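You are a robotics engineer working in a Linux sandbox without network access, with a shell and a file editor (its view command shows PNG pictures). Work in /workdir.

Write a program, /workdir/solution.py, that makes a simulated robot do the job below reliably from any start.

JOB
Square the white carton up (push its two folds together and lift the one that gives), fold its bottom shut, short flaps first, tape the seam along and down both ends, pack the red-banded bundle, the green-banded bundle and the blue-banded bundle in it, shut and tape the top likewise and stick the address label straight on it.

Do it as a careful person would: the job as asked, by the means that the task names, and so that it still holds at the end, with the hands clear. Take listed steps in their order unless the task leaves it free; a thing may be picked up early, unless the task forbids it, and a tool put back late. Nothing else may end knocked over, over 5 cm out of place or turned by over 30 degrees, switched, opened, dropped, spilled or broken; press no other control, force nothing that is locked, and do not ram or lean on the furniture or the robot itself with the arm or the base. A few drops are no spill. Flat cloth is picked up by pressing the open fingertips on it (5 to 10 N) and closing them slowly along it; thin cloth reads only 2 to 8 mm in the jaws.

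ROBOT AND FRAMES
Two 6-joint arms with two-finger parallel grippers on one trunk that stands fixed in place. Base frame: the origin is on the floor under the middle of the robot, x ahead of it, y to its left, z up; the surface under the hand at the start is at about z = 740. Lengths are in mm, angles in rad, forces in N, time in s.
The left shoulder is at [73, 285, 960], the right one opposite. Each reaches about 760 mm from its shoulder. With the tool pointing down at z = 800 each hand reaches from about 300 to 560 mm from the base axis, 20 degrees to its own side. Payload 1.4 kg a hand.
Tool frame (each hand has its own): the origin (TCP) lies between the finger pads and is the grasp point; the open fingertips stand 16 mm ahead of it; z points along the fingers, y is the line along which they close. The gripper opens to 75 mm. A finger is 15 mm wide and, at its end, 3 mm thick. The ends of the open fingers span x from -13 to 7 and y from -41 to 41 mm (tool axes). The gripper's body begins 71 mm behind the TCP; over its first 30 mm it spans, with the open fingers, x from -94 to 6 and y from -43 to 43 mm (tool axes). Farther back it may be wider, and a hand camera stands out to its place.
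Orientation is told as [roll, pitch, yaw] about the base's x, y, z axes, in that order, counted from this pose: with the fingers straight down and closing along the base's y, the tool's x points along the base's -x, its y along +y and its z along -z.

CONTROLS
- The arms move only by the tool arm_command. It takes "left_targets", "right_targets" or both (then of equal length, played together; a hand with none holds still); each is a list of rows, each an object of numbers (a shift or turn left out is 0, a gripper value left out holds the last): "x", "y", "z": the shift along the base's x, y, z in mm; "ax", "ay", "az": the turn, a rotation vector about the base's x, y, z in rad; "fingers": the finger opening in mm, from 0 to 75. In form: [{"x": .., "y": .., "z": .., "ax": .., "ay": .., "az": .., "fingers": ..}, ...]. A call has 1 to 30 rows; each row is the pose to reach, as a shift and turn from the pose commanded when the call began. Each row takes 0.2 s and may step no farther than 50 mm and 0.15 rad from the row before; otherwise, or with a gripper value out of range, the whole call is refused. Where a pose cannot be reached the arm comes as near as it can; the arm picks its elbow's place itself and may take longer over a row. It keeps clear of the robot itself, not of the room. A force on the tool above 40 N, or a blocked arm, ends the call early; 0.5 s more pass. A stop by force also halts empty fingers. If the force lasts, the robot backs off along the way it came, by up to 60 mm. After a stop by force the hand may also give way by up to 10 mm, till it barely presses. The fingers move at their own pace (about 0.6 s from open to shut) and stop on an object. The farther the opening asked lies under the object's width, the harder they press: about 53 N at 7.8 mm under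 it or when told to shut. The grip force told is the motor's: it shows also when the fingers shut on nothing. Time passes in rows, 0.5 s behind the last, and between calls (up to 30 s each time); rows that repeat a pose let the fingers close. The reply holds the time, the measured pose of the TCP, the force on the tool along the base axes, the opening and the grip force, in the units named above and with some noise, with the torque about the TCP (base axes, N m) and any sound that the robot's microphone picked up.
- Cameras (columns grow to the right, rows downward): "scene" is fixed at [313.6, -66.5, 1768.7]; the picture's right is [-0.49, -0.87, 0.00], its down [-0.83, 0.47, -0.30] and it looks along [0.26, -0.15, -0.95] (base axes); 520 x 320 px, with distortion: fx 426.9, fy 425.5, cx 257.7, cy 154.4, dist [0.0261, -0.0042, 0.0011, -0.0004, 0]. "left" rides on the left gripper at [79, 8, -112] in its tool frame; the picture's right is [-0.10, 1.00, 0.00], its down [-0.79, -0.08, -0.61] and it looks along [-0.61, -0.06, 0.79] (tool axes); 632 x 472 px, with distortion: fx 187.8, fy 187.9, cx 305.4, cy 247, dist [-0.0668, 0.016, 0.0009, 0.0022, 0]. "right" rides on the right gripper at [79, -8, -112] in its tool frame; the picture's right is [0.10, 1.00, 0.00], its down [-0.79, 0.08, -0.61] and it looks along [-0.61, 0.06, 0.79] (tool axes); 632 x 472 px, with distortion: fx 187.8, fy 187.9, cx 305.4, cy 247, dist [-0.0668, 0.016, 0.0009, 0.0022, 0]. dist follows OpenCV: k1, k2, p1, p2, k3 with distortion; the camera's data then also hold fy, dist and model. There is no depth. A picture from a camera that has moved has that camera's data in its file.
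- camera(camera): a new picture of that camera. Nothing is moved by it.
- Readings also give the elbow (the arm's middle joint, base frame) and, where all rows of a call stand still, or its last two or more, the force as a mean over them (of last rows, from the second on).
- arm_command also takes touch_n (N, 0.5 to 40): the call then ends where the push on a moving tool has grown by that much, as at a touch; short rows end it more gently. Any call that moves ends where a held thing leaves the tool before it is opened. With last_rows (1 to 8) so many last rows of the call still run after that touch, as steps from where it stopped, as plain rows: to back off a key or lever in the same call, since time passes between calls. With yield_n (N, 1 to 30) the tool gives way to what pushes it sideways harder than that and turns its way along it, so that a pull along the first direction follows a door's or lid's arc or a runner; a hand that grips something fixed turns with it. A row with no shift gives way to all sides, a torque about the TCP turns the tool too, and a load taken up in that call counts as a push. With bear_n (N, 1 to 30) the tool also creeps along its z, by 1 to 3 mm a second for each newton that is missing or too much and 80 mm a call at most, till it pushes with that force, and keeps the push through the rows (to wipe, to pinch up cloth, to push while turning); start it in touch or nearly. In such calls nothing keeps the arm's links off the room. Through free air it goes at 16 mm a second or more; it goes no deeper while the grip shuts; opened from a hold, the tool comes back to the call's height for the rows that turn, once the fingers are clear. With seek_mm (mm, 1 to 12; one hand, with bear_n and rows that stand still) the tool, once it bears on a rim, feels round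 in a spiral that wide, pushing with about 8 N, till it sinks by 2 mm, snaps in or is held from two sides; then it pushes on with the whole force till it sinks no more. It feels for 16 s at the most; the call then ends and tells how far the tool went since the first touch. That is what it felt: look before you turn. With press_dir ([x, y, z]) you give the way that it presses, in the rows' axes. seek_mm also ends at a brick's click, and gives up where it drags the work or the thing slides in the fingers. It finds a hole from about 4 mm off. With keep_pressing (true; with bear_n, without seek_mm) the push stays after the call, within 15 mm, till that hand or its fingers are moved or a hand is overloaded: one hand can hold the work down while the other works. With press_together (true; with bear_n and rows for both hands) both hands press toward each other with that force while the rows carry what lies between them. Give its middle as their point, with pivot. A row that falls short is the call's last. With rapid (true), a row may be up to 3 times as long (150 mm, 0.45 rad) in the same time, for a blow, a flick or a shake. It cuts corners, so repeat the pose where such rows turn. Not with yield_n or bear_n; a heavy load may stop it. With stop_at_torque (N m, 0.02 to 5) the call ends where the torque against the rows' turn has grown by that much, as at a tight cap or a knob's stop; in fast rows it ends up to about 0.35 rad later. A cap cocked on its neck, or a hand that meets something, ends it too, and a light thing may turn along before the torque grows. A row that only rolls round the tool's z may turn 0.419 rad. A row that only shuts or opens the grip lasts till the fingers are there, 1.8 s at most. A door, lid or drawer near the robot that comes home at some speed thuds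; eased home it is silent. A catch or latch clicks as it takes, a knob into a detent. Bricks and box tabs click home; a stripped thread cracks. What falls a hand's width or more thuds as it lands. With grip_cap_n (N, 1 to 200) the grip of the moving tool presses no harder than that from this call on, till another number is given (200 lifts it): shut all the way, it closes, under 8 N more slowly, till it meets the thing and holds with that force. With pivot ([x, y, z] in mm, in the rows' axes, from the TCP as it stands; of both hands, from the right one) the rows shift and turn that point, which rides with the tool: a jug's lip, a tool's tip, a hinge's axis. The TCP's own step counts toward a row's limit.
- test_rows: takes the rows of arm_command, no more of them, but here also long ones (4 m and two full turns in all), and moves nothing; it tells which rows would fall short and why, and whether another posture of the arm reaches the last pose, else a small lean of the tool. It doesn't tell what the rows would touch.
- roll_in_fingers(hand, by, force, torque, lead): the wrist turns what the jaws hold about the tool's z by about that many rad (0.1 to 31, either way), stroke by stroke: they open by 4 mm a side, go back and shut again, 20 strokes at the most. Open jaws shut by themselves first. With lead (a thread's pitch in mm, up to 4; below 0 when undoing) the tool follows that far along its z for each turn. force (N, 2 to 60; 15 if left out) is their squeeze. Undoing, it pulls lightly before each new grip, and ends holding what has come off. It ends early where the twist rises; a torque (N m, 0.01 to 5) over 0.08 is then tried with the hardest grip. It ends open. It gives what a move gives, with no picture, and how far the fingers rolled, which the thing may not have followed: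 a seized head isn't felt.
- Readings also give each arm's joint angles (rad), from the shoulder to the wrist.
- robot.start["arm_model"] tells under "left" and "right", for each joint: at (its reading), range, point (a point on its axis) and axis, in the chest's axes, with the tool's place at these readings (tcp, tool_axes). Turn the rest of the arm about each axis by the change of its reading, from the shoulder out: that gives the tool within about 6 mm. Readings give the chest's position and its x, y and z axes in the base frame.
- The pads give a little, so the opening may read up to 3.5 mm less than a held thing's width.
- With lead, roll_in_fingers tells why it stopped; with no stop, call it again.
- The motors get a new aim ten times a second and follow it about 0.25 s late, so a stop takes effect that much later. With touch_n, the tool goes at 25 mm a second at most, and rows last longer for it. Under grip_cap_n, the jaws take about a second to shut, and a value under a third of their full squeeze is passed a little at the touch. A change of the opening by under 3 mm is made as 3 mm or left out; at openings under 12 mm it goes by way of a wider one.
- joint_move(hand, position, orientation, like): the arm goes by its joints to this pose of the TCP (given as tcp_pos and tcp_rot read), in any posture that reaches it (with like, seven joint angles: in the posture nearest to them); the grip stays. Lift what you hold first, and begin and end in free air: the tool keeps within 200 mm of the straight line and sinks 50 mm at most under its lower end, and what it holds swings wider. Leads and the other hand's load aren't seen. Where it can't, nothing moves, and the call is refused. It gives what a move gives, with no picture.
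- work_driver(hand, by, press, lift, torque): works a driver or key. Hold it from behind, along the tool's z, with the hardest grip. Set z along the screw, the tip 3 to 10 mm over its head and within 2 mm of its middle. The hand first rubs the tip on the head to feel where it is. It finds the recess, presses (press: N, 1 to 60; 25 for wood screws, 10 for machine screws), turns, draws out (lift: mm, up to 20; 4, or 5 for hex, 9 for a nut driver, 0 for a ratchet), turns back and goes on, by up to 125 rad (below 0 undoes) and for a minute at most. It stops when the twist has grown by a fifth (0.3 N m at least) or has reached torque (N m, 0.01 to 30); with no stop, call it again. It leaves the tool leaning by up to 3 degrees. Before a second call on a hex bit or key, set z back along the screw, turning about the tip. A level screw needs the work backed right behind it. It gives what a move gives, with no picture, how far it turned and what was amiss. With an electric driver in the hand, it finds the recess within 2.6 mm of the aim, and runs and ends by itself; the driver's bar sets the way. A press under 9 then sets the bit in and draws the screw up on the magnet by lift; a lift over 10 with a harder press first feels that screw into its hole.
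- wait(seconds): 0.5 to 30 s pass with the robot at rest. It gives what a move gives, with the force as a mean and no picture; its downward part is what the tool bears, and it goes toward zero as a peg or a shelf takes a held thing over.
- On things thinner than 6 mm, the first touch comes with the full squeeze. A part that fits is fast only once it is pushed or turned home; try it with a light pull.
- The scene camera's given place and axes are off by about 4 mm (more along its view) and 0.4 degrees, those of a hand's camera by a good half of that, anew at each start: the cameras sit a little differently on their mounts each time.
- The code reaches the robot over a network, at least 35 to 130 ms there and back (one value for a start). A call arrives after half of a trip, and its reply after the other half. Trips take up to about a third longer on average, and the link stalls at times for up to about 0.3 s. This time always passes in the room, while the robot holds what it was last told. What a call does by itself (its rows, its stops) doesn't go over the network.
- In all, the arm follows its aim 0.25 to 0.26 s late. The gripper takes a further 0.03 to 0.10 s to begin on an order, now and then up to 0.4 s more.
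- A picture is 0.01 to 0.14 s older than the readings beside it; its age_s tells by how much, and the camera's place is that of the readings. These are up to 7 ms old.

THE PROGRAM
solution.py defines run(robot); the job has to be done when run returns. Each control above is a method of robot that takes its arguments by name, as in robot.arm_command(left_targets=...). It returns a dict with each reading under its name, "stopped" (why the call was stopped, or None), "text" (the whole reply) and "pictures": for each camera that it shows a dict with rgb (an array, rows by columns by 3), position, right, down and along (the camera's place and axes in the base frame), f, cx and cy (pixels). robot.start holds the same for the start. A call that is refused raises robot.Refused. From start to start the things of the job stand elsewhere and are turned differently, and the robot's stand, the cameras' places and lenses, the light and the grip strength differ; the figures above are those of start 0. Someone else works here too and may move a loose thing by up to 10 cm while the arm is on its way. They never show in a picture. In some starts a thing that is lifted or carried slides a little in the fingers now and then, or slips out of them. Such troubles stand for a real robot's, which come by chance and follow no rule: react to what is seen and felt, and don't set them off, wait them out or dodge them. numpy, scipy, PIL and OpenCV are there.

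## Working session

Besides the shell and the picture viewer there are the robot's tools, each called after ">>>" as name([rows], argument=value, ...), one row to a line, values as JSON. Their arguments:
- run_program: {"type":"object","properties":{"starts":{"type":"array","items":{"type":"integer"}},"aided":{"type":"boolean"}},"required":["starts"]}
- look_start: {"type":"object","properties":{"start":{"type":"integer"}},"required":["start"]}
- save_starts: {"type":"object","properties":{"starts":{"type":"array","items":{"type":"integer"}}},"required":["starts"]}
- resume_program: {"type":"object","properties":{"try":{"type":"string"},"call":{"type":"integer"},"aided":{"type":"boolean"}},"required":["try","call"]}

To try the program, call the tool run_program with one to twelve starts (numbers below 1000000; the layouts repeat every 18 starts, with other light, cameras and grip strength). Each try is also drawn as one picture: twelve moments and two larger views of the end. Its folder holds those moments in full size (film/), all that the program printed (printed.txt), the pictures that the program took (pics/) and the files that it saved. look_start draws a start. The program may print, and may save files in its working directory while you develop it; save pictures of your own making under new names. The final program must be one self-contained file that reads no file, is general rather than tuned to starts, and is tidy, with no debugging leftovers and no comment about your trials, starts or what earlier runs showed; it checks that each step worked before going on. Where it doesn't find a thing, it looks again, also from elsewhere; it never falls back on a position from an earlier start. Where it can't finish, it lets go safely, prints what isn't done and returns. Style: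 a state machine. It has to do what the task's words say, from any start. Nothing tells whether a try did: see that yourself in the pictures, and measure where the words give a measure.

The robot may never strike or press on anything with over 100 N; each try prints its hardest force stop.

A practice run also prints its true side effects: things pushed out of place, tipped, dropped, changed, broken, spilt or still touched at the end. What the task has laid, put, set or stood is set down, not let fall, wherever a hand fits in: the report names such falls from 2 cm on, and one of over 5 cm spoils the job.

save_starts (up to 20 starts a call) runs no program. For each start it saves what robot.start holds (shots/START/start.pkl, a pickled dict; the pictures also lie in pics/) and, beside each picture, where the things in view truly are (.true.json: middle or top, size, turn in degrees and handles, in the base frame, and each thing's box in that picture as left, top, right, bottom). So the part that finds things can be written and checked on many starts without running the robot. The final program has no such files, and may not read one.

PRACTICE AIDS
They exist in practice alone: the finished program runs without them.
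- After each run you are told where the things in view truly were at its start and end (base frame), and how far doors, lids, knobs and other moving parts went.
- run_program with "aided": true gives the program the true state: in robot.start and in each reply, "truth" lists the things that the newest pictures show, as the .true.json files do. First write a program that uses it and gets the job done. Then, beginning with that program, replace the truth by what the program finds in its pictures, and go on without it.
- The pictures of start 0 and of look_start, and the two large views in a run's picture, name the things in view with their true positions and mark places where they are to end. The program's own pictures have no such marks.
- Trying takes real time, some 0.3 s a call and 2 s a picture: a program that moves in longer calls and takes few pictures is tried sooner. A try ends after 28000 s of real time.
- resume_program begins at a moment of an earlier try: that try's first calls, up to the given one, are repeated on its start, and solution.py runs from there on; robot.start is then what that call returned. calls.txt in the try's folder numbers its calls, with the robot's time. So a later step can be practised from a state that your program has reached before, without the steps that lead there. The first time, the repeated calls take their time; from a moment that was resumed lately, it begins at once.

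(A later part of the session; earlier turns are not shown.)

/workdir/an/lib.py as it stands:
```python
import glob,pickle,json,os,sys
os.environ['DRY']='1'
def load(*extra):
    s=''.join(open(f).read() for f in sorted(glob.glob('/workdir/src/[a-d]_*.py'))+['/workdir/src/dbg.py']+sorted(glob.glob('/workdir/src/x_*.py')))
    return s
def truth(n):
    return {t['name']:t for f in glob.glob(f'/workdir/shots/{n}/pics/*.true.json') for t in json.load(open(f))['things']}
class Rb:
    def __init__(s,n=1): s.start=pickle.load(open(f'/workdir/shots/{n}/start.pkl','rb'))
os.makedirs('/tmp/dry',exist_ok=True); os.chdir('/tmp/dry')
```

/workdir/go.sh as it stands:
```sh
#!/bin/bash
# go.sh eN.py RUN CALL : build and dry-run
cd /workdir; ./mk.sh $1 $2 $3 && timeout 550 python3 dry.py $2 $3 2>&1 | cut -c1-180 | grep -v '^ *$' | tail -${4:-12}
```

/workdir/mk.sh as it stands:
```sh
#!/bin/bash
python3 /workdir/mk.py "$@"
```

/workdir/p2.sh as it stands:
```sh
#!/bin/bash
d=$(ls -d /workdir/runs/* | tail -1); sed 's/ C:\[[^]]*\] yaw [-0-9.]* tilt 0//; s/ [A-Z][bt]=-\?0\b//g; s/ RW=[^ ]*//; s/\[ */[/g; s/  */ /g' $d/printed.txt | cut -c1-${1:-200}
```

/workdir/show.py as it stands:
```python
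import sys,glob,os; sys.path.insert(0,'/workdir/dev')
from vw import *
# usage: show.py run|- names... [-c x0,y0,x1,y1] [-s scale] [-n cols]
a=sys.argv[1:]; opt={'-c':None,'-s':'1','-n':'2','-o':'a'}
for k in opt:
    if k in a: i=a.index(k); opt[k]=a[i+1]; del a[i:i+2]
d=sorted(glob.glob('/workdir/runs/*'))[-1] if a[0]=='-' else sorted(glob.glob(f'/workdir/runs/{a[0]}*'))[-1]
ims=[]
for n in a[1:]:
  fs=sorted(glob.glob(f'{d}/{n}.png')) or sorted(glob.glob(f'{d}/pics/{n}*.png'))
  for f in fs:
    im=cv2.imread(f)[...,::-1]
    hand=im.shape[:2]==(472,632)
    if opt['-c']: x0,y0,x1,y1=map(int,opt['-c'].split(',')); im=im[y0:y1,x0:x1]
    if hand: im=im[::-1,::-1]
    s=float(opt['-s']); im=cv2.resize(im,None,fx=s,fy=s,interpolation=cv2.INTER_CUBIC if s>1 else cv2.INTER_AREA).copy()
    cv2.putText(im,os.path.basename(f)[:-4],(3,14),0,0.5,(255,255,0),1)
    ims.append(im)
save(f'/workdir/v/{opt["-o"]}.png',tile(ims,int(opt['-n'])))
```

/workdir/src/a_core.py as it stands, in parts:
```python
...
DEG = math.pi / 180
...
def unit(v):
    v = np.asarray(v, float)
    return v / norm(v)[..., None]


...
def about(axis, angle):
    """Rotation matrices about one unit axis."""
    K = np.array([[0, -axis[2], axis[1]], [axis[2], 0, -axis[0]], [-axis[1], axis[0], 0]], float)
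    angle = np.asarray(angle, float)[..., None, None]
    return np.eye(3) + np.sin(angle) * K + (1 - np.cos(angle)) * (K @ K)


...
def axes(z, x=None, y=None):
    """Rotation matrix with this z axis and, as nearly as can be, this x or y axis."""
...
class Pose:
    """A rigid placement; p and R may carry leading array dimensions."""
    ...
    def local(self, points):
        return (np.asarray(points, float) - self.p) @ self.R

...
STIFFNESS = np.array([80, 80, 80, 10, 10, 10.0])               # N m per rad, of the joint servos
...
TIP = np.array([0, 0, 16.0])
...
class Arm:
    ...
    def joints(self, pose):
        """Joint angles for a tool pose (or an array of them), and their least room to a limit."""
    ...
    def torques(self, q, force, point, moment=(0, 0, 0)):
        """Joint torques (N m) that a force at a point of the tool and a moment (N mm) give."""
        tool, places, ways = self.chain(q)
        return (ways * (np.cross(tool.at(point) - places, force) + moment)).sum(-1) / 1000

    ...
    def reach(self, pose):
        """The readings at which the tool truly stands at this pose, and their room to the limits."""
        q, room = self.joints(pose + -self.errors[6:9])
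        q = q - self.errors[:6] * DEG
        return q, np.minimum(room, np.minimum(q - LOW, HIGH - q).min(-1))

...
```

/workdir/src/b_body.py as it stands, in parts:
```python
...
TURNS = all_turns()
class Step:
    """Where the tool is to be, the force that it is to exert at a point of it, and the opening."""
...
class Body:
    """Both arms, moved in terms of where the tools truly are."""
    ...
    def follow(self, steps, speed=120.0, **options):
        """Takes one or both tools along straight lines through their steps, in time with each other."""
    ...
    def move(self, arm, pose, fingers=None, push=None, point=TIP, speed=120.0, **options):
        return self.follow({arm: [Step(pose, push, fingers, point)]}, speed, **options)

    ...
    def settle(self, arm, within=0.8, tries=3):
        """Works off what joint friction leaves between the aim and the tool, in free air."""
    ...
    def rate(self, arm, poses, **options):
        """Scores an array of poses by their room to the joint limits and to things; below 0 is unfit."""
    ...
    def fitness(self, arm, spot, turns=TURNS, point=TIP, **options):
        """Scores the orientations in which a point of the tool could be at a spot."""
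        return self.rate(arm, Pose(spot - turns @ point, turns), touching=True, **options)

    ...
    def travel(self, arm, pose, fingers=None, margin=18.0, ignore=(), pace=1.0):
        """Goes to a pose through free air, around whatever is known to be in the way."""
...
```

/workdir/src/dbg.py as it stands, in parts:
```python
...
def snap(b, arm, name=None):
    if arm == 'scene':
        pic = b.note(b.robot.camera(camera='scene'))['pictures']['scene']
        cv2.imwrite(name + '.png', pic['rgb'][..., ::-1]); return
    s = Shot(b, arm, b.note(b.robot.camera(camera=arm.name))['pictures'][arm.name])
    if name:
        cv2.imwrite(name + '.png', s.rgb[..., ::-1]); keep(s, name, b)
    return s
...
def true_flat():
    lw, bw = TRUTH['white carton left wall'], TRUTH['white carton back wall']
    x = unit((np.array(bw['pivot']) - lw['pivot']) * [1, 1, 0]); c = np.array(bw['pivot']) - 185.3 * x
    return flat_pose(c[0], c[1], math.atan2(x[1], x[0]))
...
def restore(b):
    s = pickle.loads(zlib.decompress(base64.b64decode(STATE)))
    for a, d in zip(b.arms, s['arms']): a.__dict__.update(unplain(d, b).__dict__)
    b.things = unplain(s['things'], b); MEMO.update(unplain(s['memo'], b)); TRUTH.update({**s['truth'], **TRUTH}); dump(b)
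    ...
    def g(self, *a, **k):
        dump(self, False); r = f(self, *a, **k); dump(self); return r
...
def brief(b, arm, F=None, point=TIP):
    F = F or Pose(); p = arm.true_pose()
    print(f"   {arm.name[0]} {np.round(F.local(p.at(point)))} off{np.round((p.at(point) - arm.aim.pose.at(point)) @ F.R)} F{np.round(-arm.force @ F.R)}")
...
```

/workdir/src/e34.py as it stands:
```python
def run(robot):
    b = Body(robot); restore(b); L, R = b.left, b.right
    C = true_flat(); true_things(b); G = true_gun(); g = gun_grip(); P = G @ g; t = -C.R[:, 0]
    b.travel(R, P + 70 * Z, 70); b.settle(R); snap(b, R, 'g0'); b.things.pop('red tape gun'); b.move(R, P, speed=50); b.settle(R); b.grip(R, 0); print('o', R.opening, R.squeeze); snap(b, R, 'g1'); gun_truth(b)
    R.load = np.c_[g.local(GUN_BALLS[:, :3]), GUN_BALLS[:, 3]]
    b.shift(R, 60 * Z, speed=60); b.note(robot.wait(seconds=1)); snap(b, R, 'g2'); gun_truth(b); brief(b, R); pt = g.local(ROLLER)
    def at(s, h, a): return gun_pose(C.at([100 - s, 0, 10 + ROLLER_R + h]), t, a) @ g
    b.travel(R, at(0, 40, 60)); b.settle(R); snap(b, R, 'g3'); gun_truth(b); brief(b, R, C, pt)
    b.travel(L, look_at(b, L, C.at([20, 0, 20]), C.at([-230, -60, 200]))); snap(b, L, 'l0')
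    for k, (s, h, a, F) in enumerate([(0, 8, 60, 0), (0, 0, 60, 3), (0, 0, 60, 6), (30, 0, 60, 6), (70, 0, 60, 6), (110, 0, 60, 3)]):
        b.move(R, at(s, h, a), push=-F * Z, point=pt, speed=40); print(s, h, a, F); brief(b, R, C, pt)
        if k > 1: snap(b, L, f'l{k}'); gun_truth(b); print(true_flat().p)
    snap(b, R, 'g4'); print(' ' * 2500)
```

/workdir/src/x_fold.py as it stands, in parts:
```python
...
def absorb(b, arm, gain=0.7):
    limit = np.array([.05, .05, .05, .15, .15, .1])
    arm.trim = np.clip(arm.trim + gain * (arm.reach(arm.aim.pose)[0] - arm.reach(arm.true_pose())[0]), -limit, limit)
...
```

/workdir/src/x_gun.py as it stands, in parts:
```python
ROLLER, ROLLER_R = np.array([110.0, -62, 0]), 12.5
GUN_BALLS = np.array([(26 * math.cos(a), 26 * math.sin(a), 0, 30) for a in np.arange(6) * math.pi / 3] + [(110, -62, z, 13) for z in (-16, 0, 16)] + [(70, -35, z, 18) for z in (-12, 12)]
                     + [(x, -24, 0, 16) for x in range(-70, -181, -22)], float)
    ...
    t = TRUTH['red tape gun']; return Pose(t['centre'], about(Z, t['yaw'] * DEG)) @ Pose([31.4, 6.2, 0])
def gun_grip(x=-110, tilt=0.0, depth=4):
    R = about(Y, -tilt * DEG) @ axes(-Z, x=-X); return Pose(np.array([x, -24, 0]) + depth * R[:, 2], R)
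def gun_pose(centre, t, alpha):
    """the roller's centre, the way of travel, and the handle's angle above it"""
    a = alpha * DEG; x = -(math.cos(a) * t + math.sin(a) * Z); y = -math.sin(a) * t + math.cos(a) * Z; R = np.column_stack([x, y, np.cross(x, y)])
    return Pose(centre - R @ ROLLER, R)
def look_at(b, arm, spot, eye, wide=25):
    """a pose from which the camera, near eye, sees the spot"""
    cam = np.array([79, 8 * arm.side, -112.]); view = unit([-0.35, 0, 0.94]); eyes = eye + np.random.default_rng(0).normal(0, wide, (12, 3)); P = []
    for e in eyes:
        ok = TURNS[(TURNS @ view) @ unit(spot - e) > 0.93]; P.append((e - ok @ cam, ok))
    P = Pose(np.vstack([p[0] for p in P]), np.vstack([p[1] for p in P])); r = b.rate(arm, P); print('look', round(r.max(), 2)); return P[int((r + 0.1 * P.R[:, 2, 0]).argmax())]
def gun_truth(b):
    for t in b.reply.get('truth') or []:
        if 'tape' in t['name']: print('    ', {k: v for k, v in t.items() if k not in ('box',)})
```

```bash
cd /workdir && python3 - <<'E'
s=open('src/x_gun.py').read()
s=s.replace("def gun_grip(x=-110, tilt=0.0, depth=4):\n    R = about(Y, -tilt * DEG) @ axes(-Z, x=-X)","def gun_grip(x=-90, tilt=0.0, depth=4, flip=1):\n    R = about(Y, -tilt * DEG) @ axes(-Z, x=X if flip else -X)")
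open('src/x_gun.py','w').write(s)
s=open('src/e34.py').read()
s=s.replace("g = gun_grip(); P = G @ g; t = -C.R[:, 0]","g = gun_grip(-85, 15); P = G @ g; t = about(Z, 120 * DEG) @ X; print(R.reach(P))")
s=s.replace("C.at([100 - s, 0, 10 + ROLLER_R + h])","C.at([60, 30, 10 + ROLLER_R + h]) + (s - 20) * t").replace("(110, 0, 60, 3)","(100, 0, 60, 3)").replace("C.at([-230, -60, 200])","C.at([-200, 100, 180])")
open('src/e34.py','w').write(s)
E
./go.sh e34.py 029 55 30
```

```text
state of call 55
(array([-1.58,  0.39,  2.46,  0.24,  1.3 ,  1.8 ]), np.float64(0.20650993902224712))
o 0.0 0.0
   r [ 148. -575.  810.] off[-0.  1. -0.] F[0. 1. 0.]
   r [73. 45. 63.] off[ 0. -0.  0.] F[-1. -0.  0.]
look 1.0
0 8 60 0
   r [73. 45. 30.] off[-0.  0. -0.] F[-1. -0.  0.]
0 0 60 3
   r [86. 14. -9.] off[ 12. -31. -31.] F[-1. -0.  0.]
0 0 60 6
   r [101. -21. -36.] off[ 28. -66. -59.] F[-1. -0.  0.]
[ 435.85 -168.29  740.  ]
30 0 60 6
   r [ 85. -35. -32.] off[ 31. -58. -55.] F[-1. -0.  0.]
[ 435.85 -168.29  740.  ]
70 0 60 6
   r [ 60. -54. -26.] off[ 33. -46. -48.] F[-1. -0.  0.]
[ 435.85 -168.29  740.  ]
100 0 60 3
   r [ 22. -49.  -0.] off[ 15. -19. -23.] F[-1. -0.  0.]
[ 435.85 -168.29  740.  ]
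```

```bash
cd /workdir && python3 - <<'E'
s=open('src/e34.py').read()
s=s.replace("b.travel(R, at(0, 40, 60)); b.settle(R);","b.travel(R, at(0, 60, 60)); brief(b, R, C, pt); print((R.q - R.joints(R.sent)[0]) * STIFFNESS, R.torques(R.q, -Z, g.local([0, 0, 0])))\n    for _ in range(3): absorb(b, R, 1); b.follow({R: [R.aim]})\n   ")
s=s.replace("(0, 0, 60, 3), (0, 0, 60, 6), (30, 0, 60, 6), (70, 0, 60, 6), (100, 0, 60, 3)","(0, 0, 60, 2), (0, 0, 60, 4), (30, 0, 60, 4), (70, 0, 60, 4), (100, 0, 60, 3)")
open('src/e34.py','w').write(s)
E
./go.sh e34.py 029 55 3
```

```text
state of call 55
100 0 60 3
   r [ 22. -49.  -1.] off[ 15. -19. -23.] F[-1. -0.  0.]
[ 435.85 -168.29  740.  ]
```

>>> resume_program(try="029_start1", call=55, aided=true)

```text
start 1: the program ran to its end; ended at 124 s after 30 calls; force stops 0; side effects: order gun is still touched; picture: runs/046_start1/film.png
truly, at the start (base frame, mm): red-banded bundle middle [689.0, 39.0, 757.0], turned 144.0 degrees; white carton inside top [359.0, -190.0, 818.0], turned -107.0 degrees; green-banded bundle middle [497.0, -15.0, 757.0], turned 33.0 degrees; blue-banded bundle middle [592.0, -75.0, 757.0], turned -135.0 degrees; address label middle [763.0, -82.0, 815.0], turned -155.0 degrees; white carton left bottom flap middle [331.0, -145.0, 748.0], turned to 0.0 degrees (shut 90.0, open 0.0); white carton front bottom flap middle [317.0, -177.0, 742.0], turned to 0.0 degrees (shut 90.0, open 0.0); white carton left wall middle [412.0, -169.0, 748.0], turned to 2.0 degrees (shut 90.0, open 0.0); white carton back bottom flap middle [274.0, -321.0, 751.0], turned to 0.0 degrees (shut 90.0, open 0.0); white carton back wall middle [359.0, -346.0, 751.0], turned to 178.0 degrees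 (shut 90.0, open 0.0); white carton left top flap middle [494.0, -193.0, 748.0], turned to 0.0 degrees (shut 90.0, open 0.0); white carton front top flap middle [487.0, -228.0, 742.0], turned to 0.0 degrees (shut 90.0, open 0.0); white carton back top flap middle [444.0, -372.0, 751.0], turned to 0.0 degrees (shut 90.0, open 0.0); red tape gun middle [199.0, -571.0, 769.0], turned -15.0 degrees; carton leaflet middle [647.0, -493.0, 873.0], turned -129.0 degrees
truly, at the end (base frame, mm): white carton middle [460.0, -98.0, 742.0], turned -109.0 degrees; red-banded bundle middle [703.0, 54.0, 757.0], turned 141.0 degrees; white carton inside top [418.0, -83.0, 818.0], turned -109.0 degrees; green-banded bundle middle [615.0, 103.0, 757.0], turned 42.0 degrees; blue-banded bundle middle [647.0, 2.0, 757.0], turned -129.0 degrees; address label middle [763.0, -82.0, 815.0], turned -155.0 degrees; white carton left wall middle [472.0, -64.0, 748.0], turned to 2.0 degrees (shut 90.0, open 0.0); red tape gun middle [395.0, -167.0, 911.0], turned -62.0 degrees; white carton front top flap middle [544.0, -126.0, 742.0], turned to 0.1 degrees (shut 90.0, open 0.0); white carton left top flap middle [552.0, -92.0, 748.0], turned to 0.1 degrees (shut 90.0, open 0.0); white carton left bottom flap middle [391.0, -37.0, 748.0], turned to 0.1 degrees (shut 90.0, open 0.0); white carton front bottom flap middle [376.0, -69.0, 742.0], turned to 0.0 degrees (shut 90.0, open 0.0); white carton back wall middle [412.0, -240.0, 751.0], turned to 178.0 degrees (shut 90.0, open 0.0); white carton back top flap middle [496.0, -268.0, 751.0], turned to 0.2 degrees (shut 90.0, open 0.0); white carton back bottom flap middle [328.0, -211.0, 751.0], turned to 0.2 degrees (shut 90.0, open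 0.0); label feeder middle [774.0, -106.0, 777.0], turned -155.0 degrees
truly, parts that move: white carton left bottom flap turns from 90 (shut) to 0 (open) degrees: 0 at the start, 0 to 0.1 on the way, 0.1 at the end; white carton front bottom flap turns from 90 (shut) to 0 (open) degrees: 0 at the start, 0 to 0.1 on the way, 0 at the end; white carton left wall turns from 90 (shut) to 0 (open) degrees: 2 at the start, 2 to 2.1 on the way, 2 at the end; white carton back bottom flap turns from 90 (shut) to 0 (open) degrees: 0 at the start, 0 to 0.2 on the way, 0.2 at the end; white carton back wall turns from 90 (shut) to 0 (open) degrees: 178 at the start, 177.9 to 178 on the way, 178 at the end; white carton left top flap turns from 90 (shut) to 0 (open) degrees: 0 at the start, 0 to 0.1 on the way, 0.1 at the end; white carton front top flap turns from 90 (shut) to 0 (open) degrees: 0 at the start, 0 to 0.1 on the way, 0.1 at the end; white carton back top flap turns from 90 (shut) to 0 (open) degrees: 0 at the start, 0 to 0.2 on the way, 0.2 at the end
```

```bash
cd /workdir && ./p2.sh; python3 show.py - g1 g2 g3 l2 l4 l5 -s 0.7 -n 3
```

```text
(array([-1.58, 0.39, 2.46, 0.24, 1.3 , 1.8 ]), np.float64(0.20650993902224712))
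o 21.7 58.2
 {'name': 'red tape gun', 'centre': [199.0, -573.0, 769.0], 'size': [307.0, 125.0, 58.0], 'yaw': -15.0, 'tilt': 0, 'foot_top_z': [740.0, 798.0], 'handles': [[104.0, -566.0, 769.0]]}
 {'name': 'red tape gun', 'centre': [190.0, -568.0, 812.0], 'size': [307.0, 125.0, 58.0], 'yaw': -15.0, 'tilt': 4, 'foot_top_z': [772.0, 853.0], 'handles': [[95.0, -561.0, 818.0]]}
 r [138. -569. 796.] off[-10. 7. -13.] F[0. 1. 6.]
 r [92. 9. 45.] off[18. -36. -38.] F[-2. 4. 6.]
[-1.58 0.68 1.87 0.92 -0.27 0.3 ] [0. 0.35 0.44 0.22 -0.02 0.08]
 {'name': 'red tape gun', 'centre': [445.0, -240.0, 974.0], 'size': [307.0, 125.0, 58.0], 'yaw': -59.0, 'tilt': 91, 'foot_top_z': [810.0, 1138.0], 'handles': [[413.0, -186.0, 1046.0]]}
 r [73. 46. 83.] off[0. 1. 0.] F[3. -4. 4.]
look 1.0
0 8 60 0
 r [72. 49. 36.] off[-2. 4. 6.] F[1. -1. 1.]
0 0 60 2
 r [74. 43. 20.] off[1. -2. -2.] F[-2. -0. 4.]
0 0 60 4
 r [74. 45. 19.] off[1. -0. -3.] F[0. 1. -2.]
 {'name': 'red tape gun', 'centre': [444.0, -239.0, 910.0], 'size': [307.0, 125.0, 58.0], 'yaw': -59.0, 'tilt': 91, 'foot_top_z': [746.0, 1075.0], 'handles': [[413.0, -186.0, 982.0]]}
[436.1 -168.38 740. ]
30 0 60 4
 r [59. 25. 20.] off[5. 3. -2.] F[-0. -2. 1.]
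 {'name': 'red tape gun', 'centre': [431.0, -218.0, 911.0], 'size': [307.0, 125.0, 58.0], 'yaw': -60.0, 'tilt': 90, 'foot_top_z': [747.0, 1074.0], 'handles': [[400.0, -163.0, 981.0]]}
[436.1 -168.38 740. ]
70 0 60 4
 r [48. -2. 21.] off[21. 6. -1.] F[-3. 1. 1.]
 {'name': 'red tape gun', 'centre': [409.0, -194.0, 910.0], 'size': [307.0, 125.0, 58.0], 'yaw': -63.0, 'tilt': 90, 'foot_top_z': [747.0, 1073.0], 'handles': [[380.0, -136.0, 979.0]]}
[436.1 -168.38 740. ]
100 0 60 3
 r [25. -24. 21.] off[18. 6. -1.] F[-2. 1. 1.]
 {'name': 'red tape gun', 'centre': [395.0, -167.0, 911.0], 'size': [307.0, 125.0, 58.0], 'yaw': -62.0, 'tilt': 90, 'foot_top_z': [748.0, 1074.0], 'handles': [[365.0, -109.0, 980.0]]}
[435.85 -168.29 740. ]
 
```

View /workdir/v/a.png

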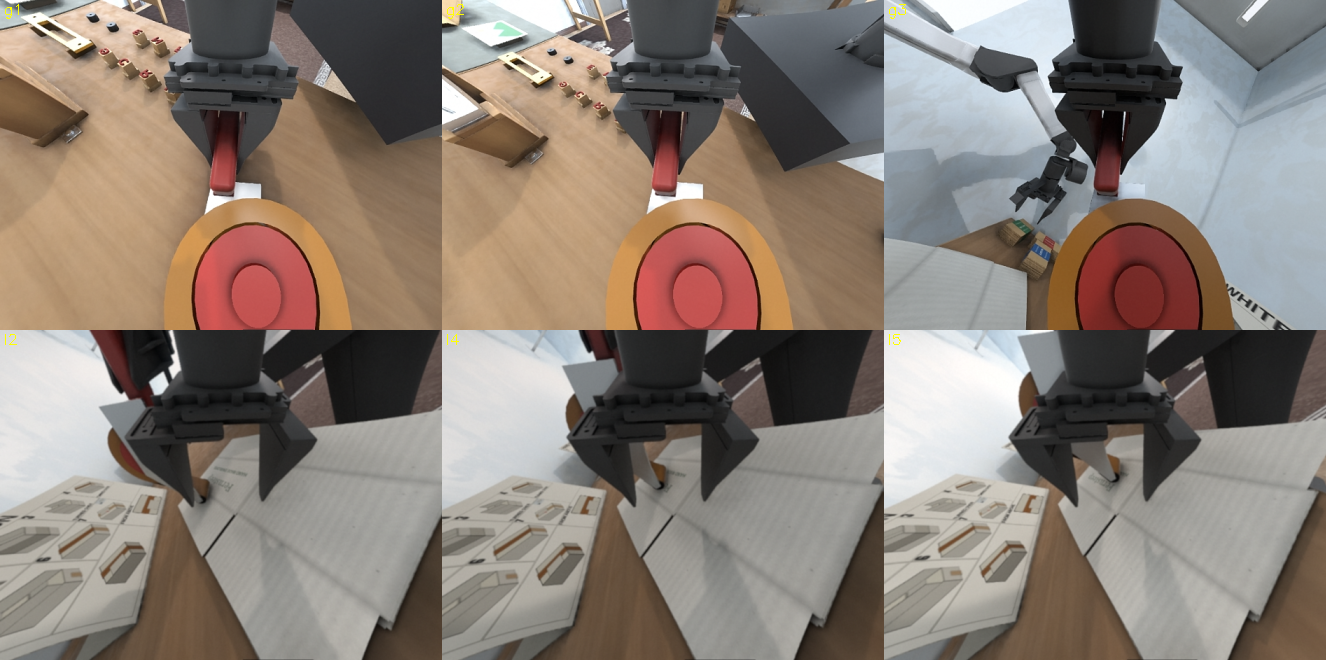

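```bash
cd /workdir && tail -3 runs/046_start1/calls.txt | cut -c1-100; cat > src/e35.py <<'E'
def run(robot):
    b = Body(robot); restore(b); L, R = b.left, b.right
    C = true_flat(); g = gun_grip(-85, 15); t = about(Z, 120 * DEG) @ X; pt = g.local(ROLLER)
    def at(s, h, a): return gun_pose(C.at([60, 30, 10 + ROLLER_R + h]) + (s - 20) * t, t, a) @ g
    n = np.cross(t, Z); spot = C.at([60, 30, 20]) + 50 * t
    b.travel(L, look_at(b, L, spot, spot - 190 * n + 60 * t + 90 * Z, 20)); snap(b, L, 'l0')
    for k, (s, h, a, F) in enumerate([(130, 0, 60, 3), (150, 20, 60, 0), (170, 25, 60, 0), (170, 25, 90, 0), (170, 25, 115, 0), (170, 25, 130, 0), (170, 50, 130, 0)]):
        try: b.move(R, at(s, h, a), push=-F * Z, point=pt, speed=40)
        except Failed as e: print(e); continue
        print(s, h, a, F); brief(b, R, C, pt); snap(b, L, f'l{k + 1}'); print(true_flat().p)
    print(' ' * 2500)
E
python3 - <<'E'
s=open('/workdir/src/x_gun.py').read()
s=s.replace("view = unit([-0.35, 0, 0.94])","view = unit([-0.1, 0, 1])").replace("> 0.93","> 0.96")
open('/workdir/src/x_gun.py','w').write(s)
E
./go.sh e35.py 046 85 22
```

```text
83 123.8 s arm_command
84 123.9 s camera
85 124.0 s camera
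state of call 83
look -0.01
130 0 60 3
   r [  2. -48.  22.] off[15.  5. -1.] F[-2.  1.  1.]
[ 435.85 -168.29  740.  ]
150 20 60 0
   r [-22. -53.  62.] off[ 4. 15. 19.] F[-2.  1.  1.]
[ 435.85 -168.29  740.  ]
170 25 60 0
   r [-36. -70.  66.] off[ 3. 12. 18.] F[-2.  1.  1.]
[ 435.85 -168.29  740.  ]
170 25 90 0
   r [-26. -45.  66.] off[13. 37. 19.] F[-2.  1.  1.]
[ 435.85 -168.29  740.  ]
170 25 115 0
   r [-12. -38.  44.] off[27. 44. -4.] F[-2.  1.  1.]
[ 435.85 -168.29  740.  ]
170 25 130 0
   r [ -9. -42.  29.] off[ 31.  40. -19.] F[-2.  1.  1.]
[ 435.85 -168.29  740.  ]
170 50 130 0
   r [ -8. -43.  55.] off[ 31.  39. -18.] F[-2.  1.  1.]
[ 435.85 -168.29  740.  ]
```

```bash
cd /workdir && sed -i 's/look_at(b, L, spot, spot - 190 \* n + 60 \* t + 90 \* Z, 20)/look_at(b, L, spot, spot + 190 * n * np.sign(n[1]) * 0.5 + 130 * t + 110 * Z, 25)/' src/e35.py && ./go.sh e35.py 046 85 24 | head -3
```

```text
state of call 83
look 1.0
130 0 60 3
```

>>> resume_program(try="046_start1", call=85, aided=true)

```text
start 1: the program ran to its end; ended at 145 s after 16 calls; force stops 0; side effects: order gun is still touched; picture: runs/047_start1/film.png
truly, at the start (base frame, mm): red-banded bundle middle [689.0, 39.0, 757.0], turned 144.0 degrees; white carton inside top [359.0, -190.0, 818.0], turned -107.0 degrees; green-banded bundle middle [497.0, -15.0, 757.0], turned 33.0 degrees; blue-banded bundle middle [592.0, -75.0, 757.0], turned -135.0 degrees; address label middle [763.0, -82.0, 815.0], turned -155.0 degrees; white carton left bottom flap middle [331.0, -145.0, 748.0], turned to 0.0 degrees (shut 90.0, open 0.0); white carton front bottom flap middle [317.0, -177.0, 742.0], turned to 0.0 degrees (shut 90.0, open 0.0); white carton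 left wall middle [412.0, -169.0, 748.0], turned to 2.0 degrees (shut 90.0, open 0.0); white carton back bottom flap middle [274.0, -321.0, 751.0], turned to 0.0 degrees (shut 90.0, open 0.0); white carton back wall middle [359.0, -346.0, 751.0], turned to 178.0 degrees (shut 90.0, open 0.0); white carton left top flap middle [494.0, -193.0, 748.0], turned to 0.0 degrees (shut 90.0, open 0.0); white carton front top flap middle [487.0, -228.0, 742.0], turned to 0.0 degrees (shut 90.0, open 0.0); white carton back top flap middle [444.0, -372.0, 751.0], turned to 0.0 degrees (shut 90.0, open 0.0); red tape gun middle [199.0, -571.0, 769.0], turned -15.0 degrees; carton leaflet middle [647.0, -493.0, 873.0], turned -129.0 degrees
truly, at the end (base frame, mm): red-banded bundle middle [703.0, 54.0, 757.0], turned 141.0 degrees; white carton inside top [418.0, -83.0, 818.0], turned -109.0 degrees; green-banded bundle middle [615.0, 103.0, 757.0], turned 42.0 degrees; blue-banded bundle middle [647.0, 2.0, 757.0], turned -129.0 degrees; address label middle [763.0, -82.0, 815.0], turned -155.0 degrees; red tape gun middle [454.0, -232.0, 888.0], turned 113.0 degrees; white carton front top flap middle [544.0, -126.0, 742.0], turned to 0.1 degrees (shut 90.0, open 0.0); white carton left top flap middle [552.0, -92.0, 748.0], turned to 0.1 degrees (shut 90.0, open 0.0); white carton left wall middle [472.0, -64.0, 748.0], turned to 2.0 degrees (shut 90.0, open 0.0); white carton back top flap middle [496.0, -268.0, 751.0], turned to 0.2 degrees (shut 90.0, open 0.0); white carton back wall middle [412.0, -240.0, 751.0], turned to 178.0 degrees (shut 90.0, open 0.0); white carton front bottom flap middle [376.0, -69.0, 742.0], turned to 0.0 degrees (shut 90.0, open 0.0);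 white carton left bottom flap middle [391.0, -37.0, 748.0], turned to 0.1 degrees (shut 90.0, open 0.0); white carton back bottom flap middle [328.0, -211.0, 751.0], turned to 0.2 degrees (shut 90.0, open 0.0); label feeder middle [774.0, -106.0, 777.0], turned -155.0 degrees; carton leaflet middle [647.0, -493.0, 873.0], turned -129.0 degrees
truly, parts that move: white carton left bottom flap turns from 90 (shut) to 0 (open) degrees: 0 at the start, 0 to 0.1 on the way, 0.1 at the end; white carton front bottom flap turns from 90 (shut) to 0 (open) degrees: 0 at the start, 0 to 0.1 on the way, 0 at the end; white carton left wall turns from 90 (shut) to 0 (open) degrees: 2 at the start, 2 to 2 on the way, 2 at the end; white carton back bottom flap turns from 90 (shut) to 0 (open) degrees: 0 at the start, 0 to 0.2 on the way, 0.2 at the end; white carton back wall turns from 90 (shut) to 0 (open) degrees: 178 at the start, 178 to 178 on the way, 178 at the end; white carton left top flap turns from 90 (shut) to 0 (open) degrees: 0 at the start, 0 to 0.1 on the way, 0.1 at the end; white carton front top flap turns from 90 (shut) to 0 (open) degrees: 0 at the start, 0 to 0.1 on the way, 0.1 at the end; white carton back top flap turns from 90 (shut) to 0 (open) degrees: 0 at the start, 0 to 0.2 on the way, 0.2 at the end
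```

```bash
cd /workdir && ./p2.sh; python3 show.py - l0 l2 l3 l4 l6 l7 -s 0.7 -n 3
```

```text
look 1.0
130 0 60 3
 r [-14. -52. 22.] off[-1. 0. -0.] F[-2. -0. 2.]
[435.85 -168.29 740. ]
150 20 60 0
 r [-34. -63. 52.] off[-8. 5. 9.] F[-0. 0. 8.]
[435.85 -168.29 740. ]
170 25 60 0
 r [-50. -79. 59.] off[-11. 3. 12.] F[-1. 0. 6.]
[435.85 -168.29 740. ]
170 25 90 0
 r [-35. -72. 49.] off[4. 10. 1.] F[-0. 1. 4.]
[435.85 -168.29 740. ]
170 25 115 0
 r [-36. -62. 44.] off[3. 21. -3.] F[-1. 2. 3.]
[435.85 -168.29 740. ]
170 25 130 0
 r [-37. -54. 41.] off[2. 28. -7.] F[-0. 2. 4.]
[435.85 -168.29 740. ]
170 50 130 0
 r [-37. -53. 62.] off[3. 29. -10.] F[1. 0. 8.]
[435.85 -168.29 740. ]
 
```

View /workdir/v/a.png

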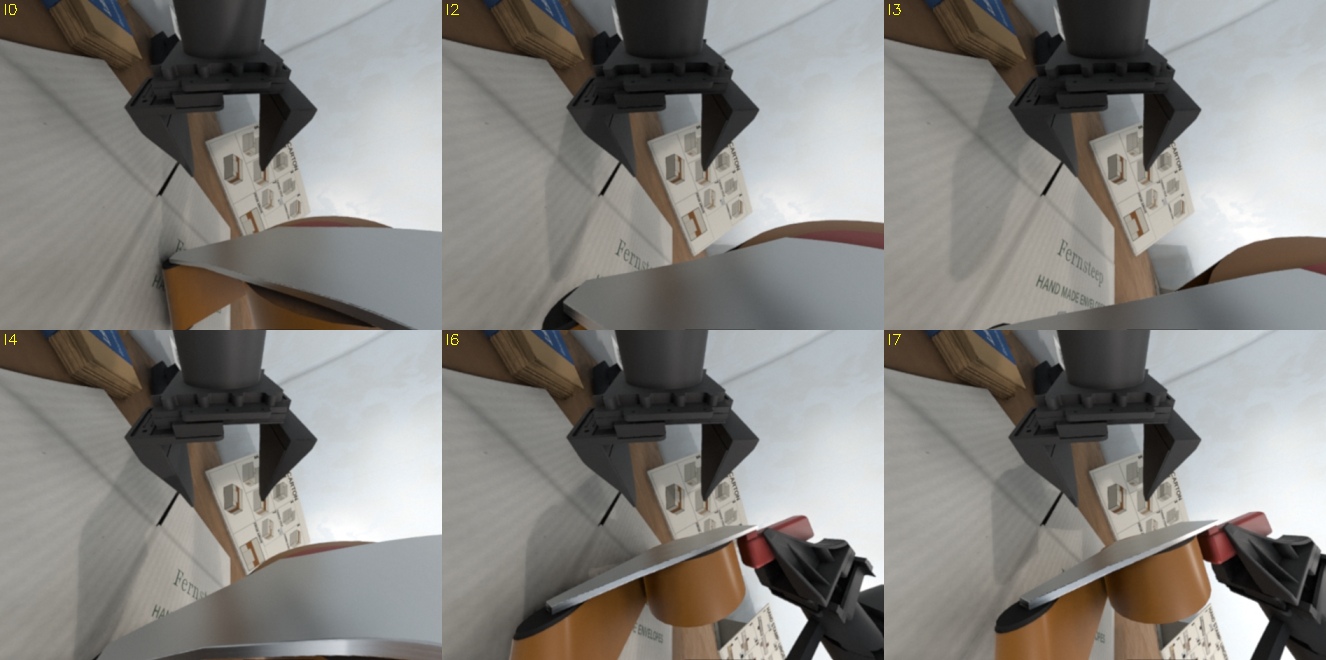

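```bash
cd /workdir && cat > src/e36.py <<'E'
def run(robot):
    b = Body(robot); restore(b); L, R = b.left, b.right
    C = true_flat(); g = gun_grip(-85, 15); t = about(Z, 120 * DEG) @ X; pt = g.local(ROLLER)
    def at(s, h, a): return gun_pose(C.at([60, 30, 10 + ROLLER_R + h]) + (s - 20) * t, t, a) @ g
    n = np.cross(t, Z); spot = C.at([60, 30, 20]) + 30 * t; R.trim *= 0
    def go(s, h, a, F):
        b.follow({R: [Step(at(s, h, a), (3.5 - F) * Z, point=pt)]}, 50); print(s, h, a, F, end=''); brief(b, R, C, pt)
    go(0, 40, 80, 0)
    b.travel(L, look_at(b, L, spot + 60 * Z, spot + 170 * n + 200 * t + 150 * Z, 25)); 
    for k, x in enumerate([(0, 0, 80, 3), (0, 0, 80, 8), (0, 0, 80, 14), (30, 0, 80, 14), (70, 0, 80, 14), (100, 0, 80, 8), (120, 10, 80, 0), (130, 30, 80, 0)]):
        go(*x)
        if k > 3: snap(b, L, f'l{k}'); gun_truth(b)
    print(' ' * 2500)
E
./go.sh e36.py 046 85 22
```

```text
state of call 83
0 40 80 0   r [101.  74.  71.] off[28. 29.  9.] F[-2.  1.  1.]
look 1.0
0 0 80 3   r [108.  49.   5.] off[ 35.   4. -18.] F[-2.  1.  1.]
0 0 80 8   r [123.   1. -31.] off[ 50. -44. -54.] F[-2.  1.  1.]
0 0 80 14   r [142. -64. -64.] off[  68. -109.  -87.] F[-2.  1.  1.]
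30 0 80 14   r [132. -85. -65.] off[  79. -108.  -88.] F[-2.  1.  1.]
70 0 80 14   r [ 121. -111.  -66.] off[  94. -103.  -89.] F[-2.  1.  1.]
     {'name': 'red tape gun', 'centre': [395.0, -167.0, 911.0], 'size': [307.0, 125.0, 58.0], 'yaw': -62.0, 'tilt': 90, 'foot_top_z': [748.0, 1074.0], 'handles': [[365.0, -109.0, 9
100 0 80 8   r [ 71. -69. -33.] off[ 64. -39. -55.] F[-2.  1.  1.]
     {'name': 'red tape gun', 'centre': [395.0, -167.0, 911.0], 'size': [307.0, 125.0, 58.0], 'yaw': -62.0, 'tilt': 90, 'foot_top_z': [748.0, 1074.0], 'handles': [[365.0, -109.0, 9
120 10 80 0   r [  8. -19.  43.] off[14. 26. 11.] F[-2.  1.  1.]
     {'name': 'red tape gun', 'centre': [395.0, -167.0, 911.0], 'size': [307.0, 125.0, 58.0], 'yaw': -62.0, 'tilt': 90, 'foot_top_z': [748.0, 1074.0], 'handles': [[365.0, -109.0, 9
130 30 80 0   r [  1. -28.  63.] off[14. 24. 11.] F[-2.  1.  1.]
     {'name': 'red tape gun', 'centre': [395.0, -167.0, 911.0], 'size': [307.0, 125.0, 58.0], 'yaw': -62.0, 'tilt': 90, 'foot_top_z': [748.0, 1074.0], 'handles': [[365.0, -109.0, 9
```

>>> resume_program(try="046_start1", call=85, aided=true)

```text
start 1: the program ran to its end; ended at 151 s after 14 calls; force stops 0; side effects: order gun is still touched; picture: runs/048_start1/film.png
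truly, at the start (base frame, mm): red-banded bundle middle [689.0, 39.0, 757.0], turned 144.0 degrees; white carton inside top [359.0, -190.0, 818.0], turned -107.0 degrees; green-banded bundle middle [497.0, -15.0, 757.0], turned 33.0 degrees; blue-banded bundle middle [592.0, -75.0, 757.0], turned -135.0 degrees; address label middle [763.0, -82.0, 815.0], turned -155.0 degrees; white carton left bottom flap middle [331.0, -145.0, 748.0], turned to 0.0 degrees (shut 90.0, open 0.0); white carton front bottom flap middle [317.0, -177.0, 742.0], turned to 0.0 degrees (shut 90.0, open 0.0); white carton left wall middle [412.0, -169.0, 748.0], turned to 2.0 degrees (shut 90.0, open 0.0); white carton back bottom flap middle [274.0, -321.0, 751.0], turned to 0.0 degrees (shut 90.0, open 0.0); white carton back wall middle [359.0, -346.0, 751.0], turned to 178.0 degrees (shut 90.0, open 0.0); white carton left top flap middle [494.0, -193.0, 748.0], turned to 0.0 degrees (shut 90.0, open 0.0); white carton front top flap middle [487.0, -228.0, 742.0], turned to 0.0 degrees (shut 90.0, open 0.0); white carton back top flap middle [444.0, -372.0, 751.0], turned to 0.0 degrees (shut 90.0, open 0.0); red tape gun middle [199.0, -571.0, 769.0], turned -15.0 degrees; carton leaflet middle [647.0, -493.0, 873.0], turned -129.0 degrees
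truly, at the end (base frame, mm): white carton middle [460.0, -98.0, 742.0], turned -109.0 degrees; red-banded bundle middle [703.0, 54.0, 757.0], turned 141.0 degrees; white carton inside top [418.0, -83.0, 818.0], turned -109.0 degrees; green-banded bundle middle [615.0, 103.0, 757.0], turned 42.0 degrees; blue-banded bundle middle [647.0, 2.0, 757.0], turned -129.0 degrees; address label middle [763.0, -82.0, 815.0], turned -155.0 degrees; red tape gun middle [400.0, -171.0, 928.0], turned -67.0 degrees; white carton left top flap middle [552.0, -92.0, 748.0], turned to 0.1 degrees (shut 90.0, open 0.0); white carton left wall middle [472.0, -64.0, 748.0], turned to 2.0 degrees (shut 90.0, open 0.0); white carton front top flap middle [544.0, -126.0, 742.0], turned to 0.1 degrees (shut 90.0, open 0.0); white carton left bottom flap middle [391.0, -37.0, 748.0], turned to 0.1 degrees (shut 90.0, open 0.0); white carton front bottom flap middle [376.0, -69.0, 742.0], turned to 0.1 degrees (shut 90.0, open 0.0); white carton back top flap middle [496.0, -268.0, 751.0], turned to 0.2 degrees (shut 90.0, open 0.0); white carton back wall middle [412.0, -240.0, 751.0], turned to 178.0 degrees (shut 90.0, open 0.0); white carton back bottom flap middle [328.0, -211.0, 751.0], turned to 0.2 degrees (shut 90.0, open 0.0); label feeder middle [774.0, -106.0, 777.0], turned -155.0 degrees
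truly, parts that move: white carton left bottom flap turns from 90 (shut) to 0 (open) degrees: 0 at the start, 0 to 0.1 on the way, 0.1 at the end; white carton front bottom flap turns from 90 (shut) to 0 (open) degrees: 0 at the start, 0 to 0.1 on the way, 0.1 at the end; white carton left wall turns from 90 (shut) to 0 (open) degrees: 2 at the start, 2 to 2 on the way, 2 at the end; white carton back bottom flap turns from 90 (shut) to 0 (open) degrees: 0 at the start, 0 to 0.2 on the way, 0.2 at the end; white carton back wall turns from 90 (shut) to 0 (open) degrees: 178 at the start, 178 to 178 on the way, 178 at the end; white carton left top flap turns from 90 (shut) to 0 (open) degrees: 0 at the start, 0 to 0.1 on the way, 0.1 at the end; white carton front top flap turns from 90 (shut) to 0 (open) degrees: 0 at the start, 0 to 0.1 on the way, 0.1 at the end; white carton back top flap turns from 90 (shut) to 0 (open) degrees: 0 at the start, 0 to 0.2 on the way, 0.2 at the end
```

```bash
cd /workdir && ./p2.sh; python3 show.py - l4 l5 l6 l7 -s 0.8 -n 2
```

```text
0 40 80 0 r [75. 39. 55.] off[2. -6. -7.] F[1. 2. 8.]
look 1.0
0 0 80 3 r [72. 42. 23.] off[-1. -3. 0.] F[-0. -1. -1.]
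0 0 80 8 r [72. 43. 22.] off[-1. -2. -0.] F[-2. 1. -4.]
0 0 80 14 r [71. 45. 24.] off[-2. -0. 2.] F[-0. -2. -12.]
STOP 91 stopped in row 3 (right hand): the arm was blocked; the commanded pose is now the measured one
30 0 80 14 r [68. 37. 22.] off[0. 0. 0.] F[-0. 0. -0.]
STOP 92 stopped in row 12 (right hand): the arm was blocked; the commanded pose is now the measured one
70 0 80 14 r [41. 9. 23.] off[0. 0. 0.] F[-0. 1. -2.]
 {'name': 'red tape gun', 'centre': [442.0, -238.0, 913.0], 'size': [307.0, 125.0, 58.0], 'yaw': -59.0, 'tilt': 91, 'foot_top_z': [749.0, 1078.0], 'handles': [[424.0, -204.0, 1000.0]]}
100 0 80 8 r [7. -23. 24.] off[-0. 7. 2.] F[-0. -2. -6.]
 {'name': 'red tape gun', 'centre': [426.0, -201.0, 913.0], 'size': [307.0, 125.0, 58.0], 'yaw': -53.0, 'tilt': 91, 'foot_top_z': [750.0, 1077.0], 'handles': [[407.0, -171.0, 1002.0]]}
120 10 80 0 r [-5. -56. 25.] off[2. -11. -8.] F[-1. -0. 6.]
 {'name': 'red tape gun', 'centre': [405.0, -180.0, 912.0], 'size': [307.0, 125.0, 58.0], 'yaw': -62.0, 'tilt': 90, 'foot_top_z': [751.0, 1074.0], 'handles': [[390.0, -152.0, 1002.0]]}
130 30 80 0 r [-10. -67. 40.] off[3. -15. -13.] F[-0. -0. 4.]
 {'name': 'red tape gun', 'centre': [400.0, -171.0, 928.0], 'size': [307.0, 125.0, 58.0], 'yaw': -67.0, 'tilt': 89, 'foot_top_z': [766.0, 1089.0], 'handles': [[385.0, -143.0, 1017.0]]}
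 
```

View /workdir/v/a.png

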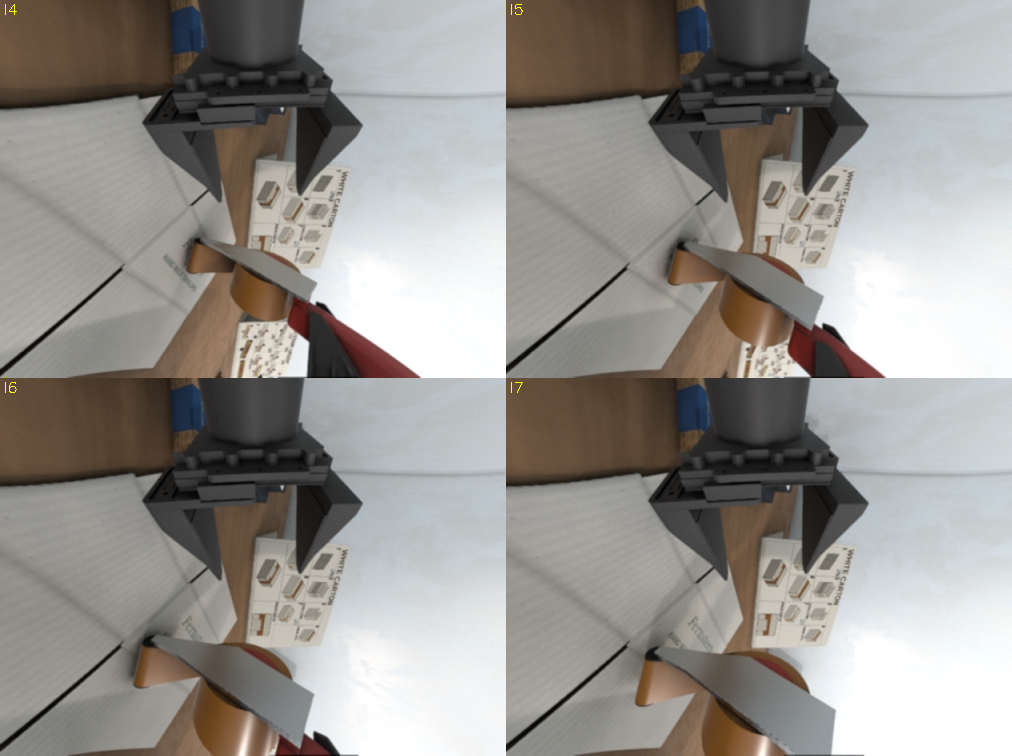

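```bash
cd /workdir && cat > an/g2.py <<'E'
import sys; sys.path.insert(0,'/workdir/an')
from lib import *
exec(load()); b=Body(Rb()); L,R=b.arms
def stack(P): return Pose([p.p for p in P],[p.R for p in P])
for top in (921.5,847):
 for yaw in (120,135,150,165):
  t=about(Z,yaw*DEG)@X; n=np.cross(Z,t); print('top',top,'yaw',yaw,'  y=',list(range(-250,1,50)))
  for x in range(400,561,40):
    row=[]
    for y in range(-250,1,50):
      c=np.array([x,y,top]); o=[]
      for tau in (0,15,30):
        g=gun_grip(-85,tau); R.load=np.c_[g.local(GUN_BALLS[:,:3]),GUN_BALLS[:,3]]
        P=stack([gun_pose(c+s*t+h*Z,t,a)@g for s,h,a in ((-140,-45,80),(-126,12,80),(0,12,80),(60,12,60),(126,12,35),(126,-45,35),(140,-45,55))])
        o.append(b.rate(R,P,opening=22,ignore=('arm',)).min())
      H=stack([Pose(c+s*t-Rm@TIP,Rm) for s in (40,) for gam in (20,30,40) for Rm in [axes(-Z*math.cos(gam*DEG)-t*math.sin(gam*DEG),x=t)]])
      h=b.rate(L,H,opening=60,ignore=('arm',)).max()
      h2=b.fitness(L,c-30*t-50*n,turns=TURNS[(TURNS[:,2,2]<-0.5)&(TURNS[:,:,2]@n>0.5)],opening=0,ignore=('arm',)).max()
      row.append(''.join('#' if v>0.95 else str(int(v*10)) if v>0 else '.' for v in (*o,h,h2)))
    print('   ',x,' '.join(r[:3]+'|'+r[3:] for r in row))
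E
python3 an/g2.py
```

```text
top 921.5 yaw 120   y= [-250, -200, -150, -100, -50, 0]
    400 ###|#. ###|#. ###|#. ###|#5 ##2|## ##.|##
    440 ###|.. ###|#. ###|#. ###|#. ###|#. ##.|#.
    480 ###|.. ###|#. ###|#. ###|#. ###|#. ##.|#.
    520 ###|.. ###|.. ###|#. ###|#. ##6|#. ##.|#.
    560 ##8|.. ###|.. ###|.. ###|#. ##.|#. ##.|#.
top 921.5 yaw 135   y= [-250, -200, -150, -100, -50, 0]
    400 4##|#. ###|## ###|## ###|## ###|## ###|##
    440 5##|.. ###|#. ###|## ###|## ###|## ###|##
    480 8##|.. ###|#. ###|#. ###|#9 ###|## ###|##
    520 ##.|.. ##7|.. ###|#. ###|#. ###|#. ##3|#.
    560 ##.|.. ##.|.. ##.|.. ##.|#. ##.|#. ##.|#.
top 921.5 yaw 150   y= [-250, -200, -150, -100, -50, 0]
    400 .##|.# 0##|## 5##|## ###|## ###|## ###|##
    440 094|.# 0##|## 6##|## ###|## ###|## ###|##
    480 .9.|.# 2#.|4# 9#.|## ##5|## ##2|## ##.|##
    520 2..|.. 66.|.# ##.|## ##.|## ##.|## ##.|##
    560 7..|.. #..|.. #..|.. #..|## #..|## #..|##
top 921.5 yaw 165   y= [-250, -200, -150, -100, -50, 0]
    400 ...|.# ...|## 0##|## 1##|## 7##|## ###|##
    440 ...|.# ...|.# 09.|## 1#.|## 9#.|## ##.|##
    480 ...|.# ...|.# 0..|## 42.|## #6.|## #..|##
    520 ...|.. 1..|.# 3..|.# 8..|## #..|## #..|##
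    560 ...|.. ...|.0 ...|.# ...|## ...|## ...|##
top 847 yaw 120   y= [-250, -200, -150, -100, -50, 0]
    400 ...|#. 6..|#. 7..|#7 7..|## 7..|## 7..|##
    440 1#8|#. 7#8|#. 8#8|#. 8#8|#. 8#8|#. 8#.|##
    480 3##|.. 8##|#. 9##|#. ###|#. ###|#. ##.|#.
    520 6##|.. ###|#. ###|#. ###|#. ###|#. ##.|#.
    560 ###|.. ###|.. ###|#. ###|#. ###|#. ##.|#.
top 847 yaw 135   y= [-250, -200, -150, -100, -50, 0]
    400 ...|## ...|## ...|## ...|## ...|## ...|##
    440 .2.|#. .2.|## 22.|## 62.|## 62.|## 62.|##
    480 .8#|.. .##|#. 3##|## 8##|## 8##|## 8##|##
    520 .##|.. 0##|#. 6##|#. 9##|#0 ###|#. ###|##
    560 .##|.. 3##|.. 9##|#. ###|#. ###|#. ###|#.
top 847 yaw 150   y= [-250, -200, -150, -100, -50, 0]
    400 ...|## ...|## ...|## ...|## ...|## ...|##
    440 ...|5# ...|## ...|## ...|## ...|## ...|##
    480 ..1|.# ..7|## .87|## .#7|## 4#7|## 8#7|##
    520 ...|.. .16|4# .##|## 0##|## 6##|## 8##|##
    560 ...|.. .7.|.. .#.|## 3#.|## 9#.|## ##.|##
top 847 yaw 165   y= [-250, -200, -150, -100, -50, 0]
    400 ...|.# ...|## ...|## ...|## ...|## ...|##
    440 ...|.# ...|## ...|## ...|## .2.|## .2.|##
    480 ...|.# ...|2# ...|## ..4|## .72|## .7.|##
    520 ...|.# ...|.# ...|## .2.|## .#.|## 23.|##
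    560 ...|.. ...|.# ...|.# ...|## 0..|## ...|##
```

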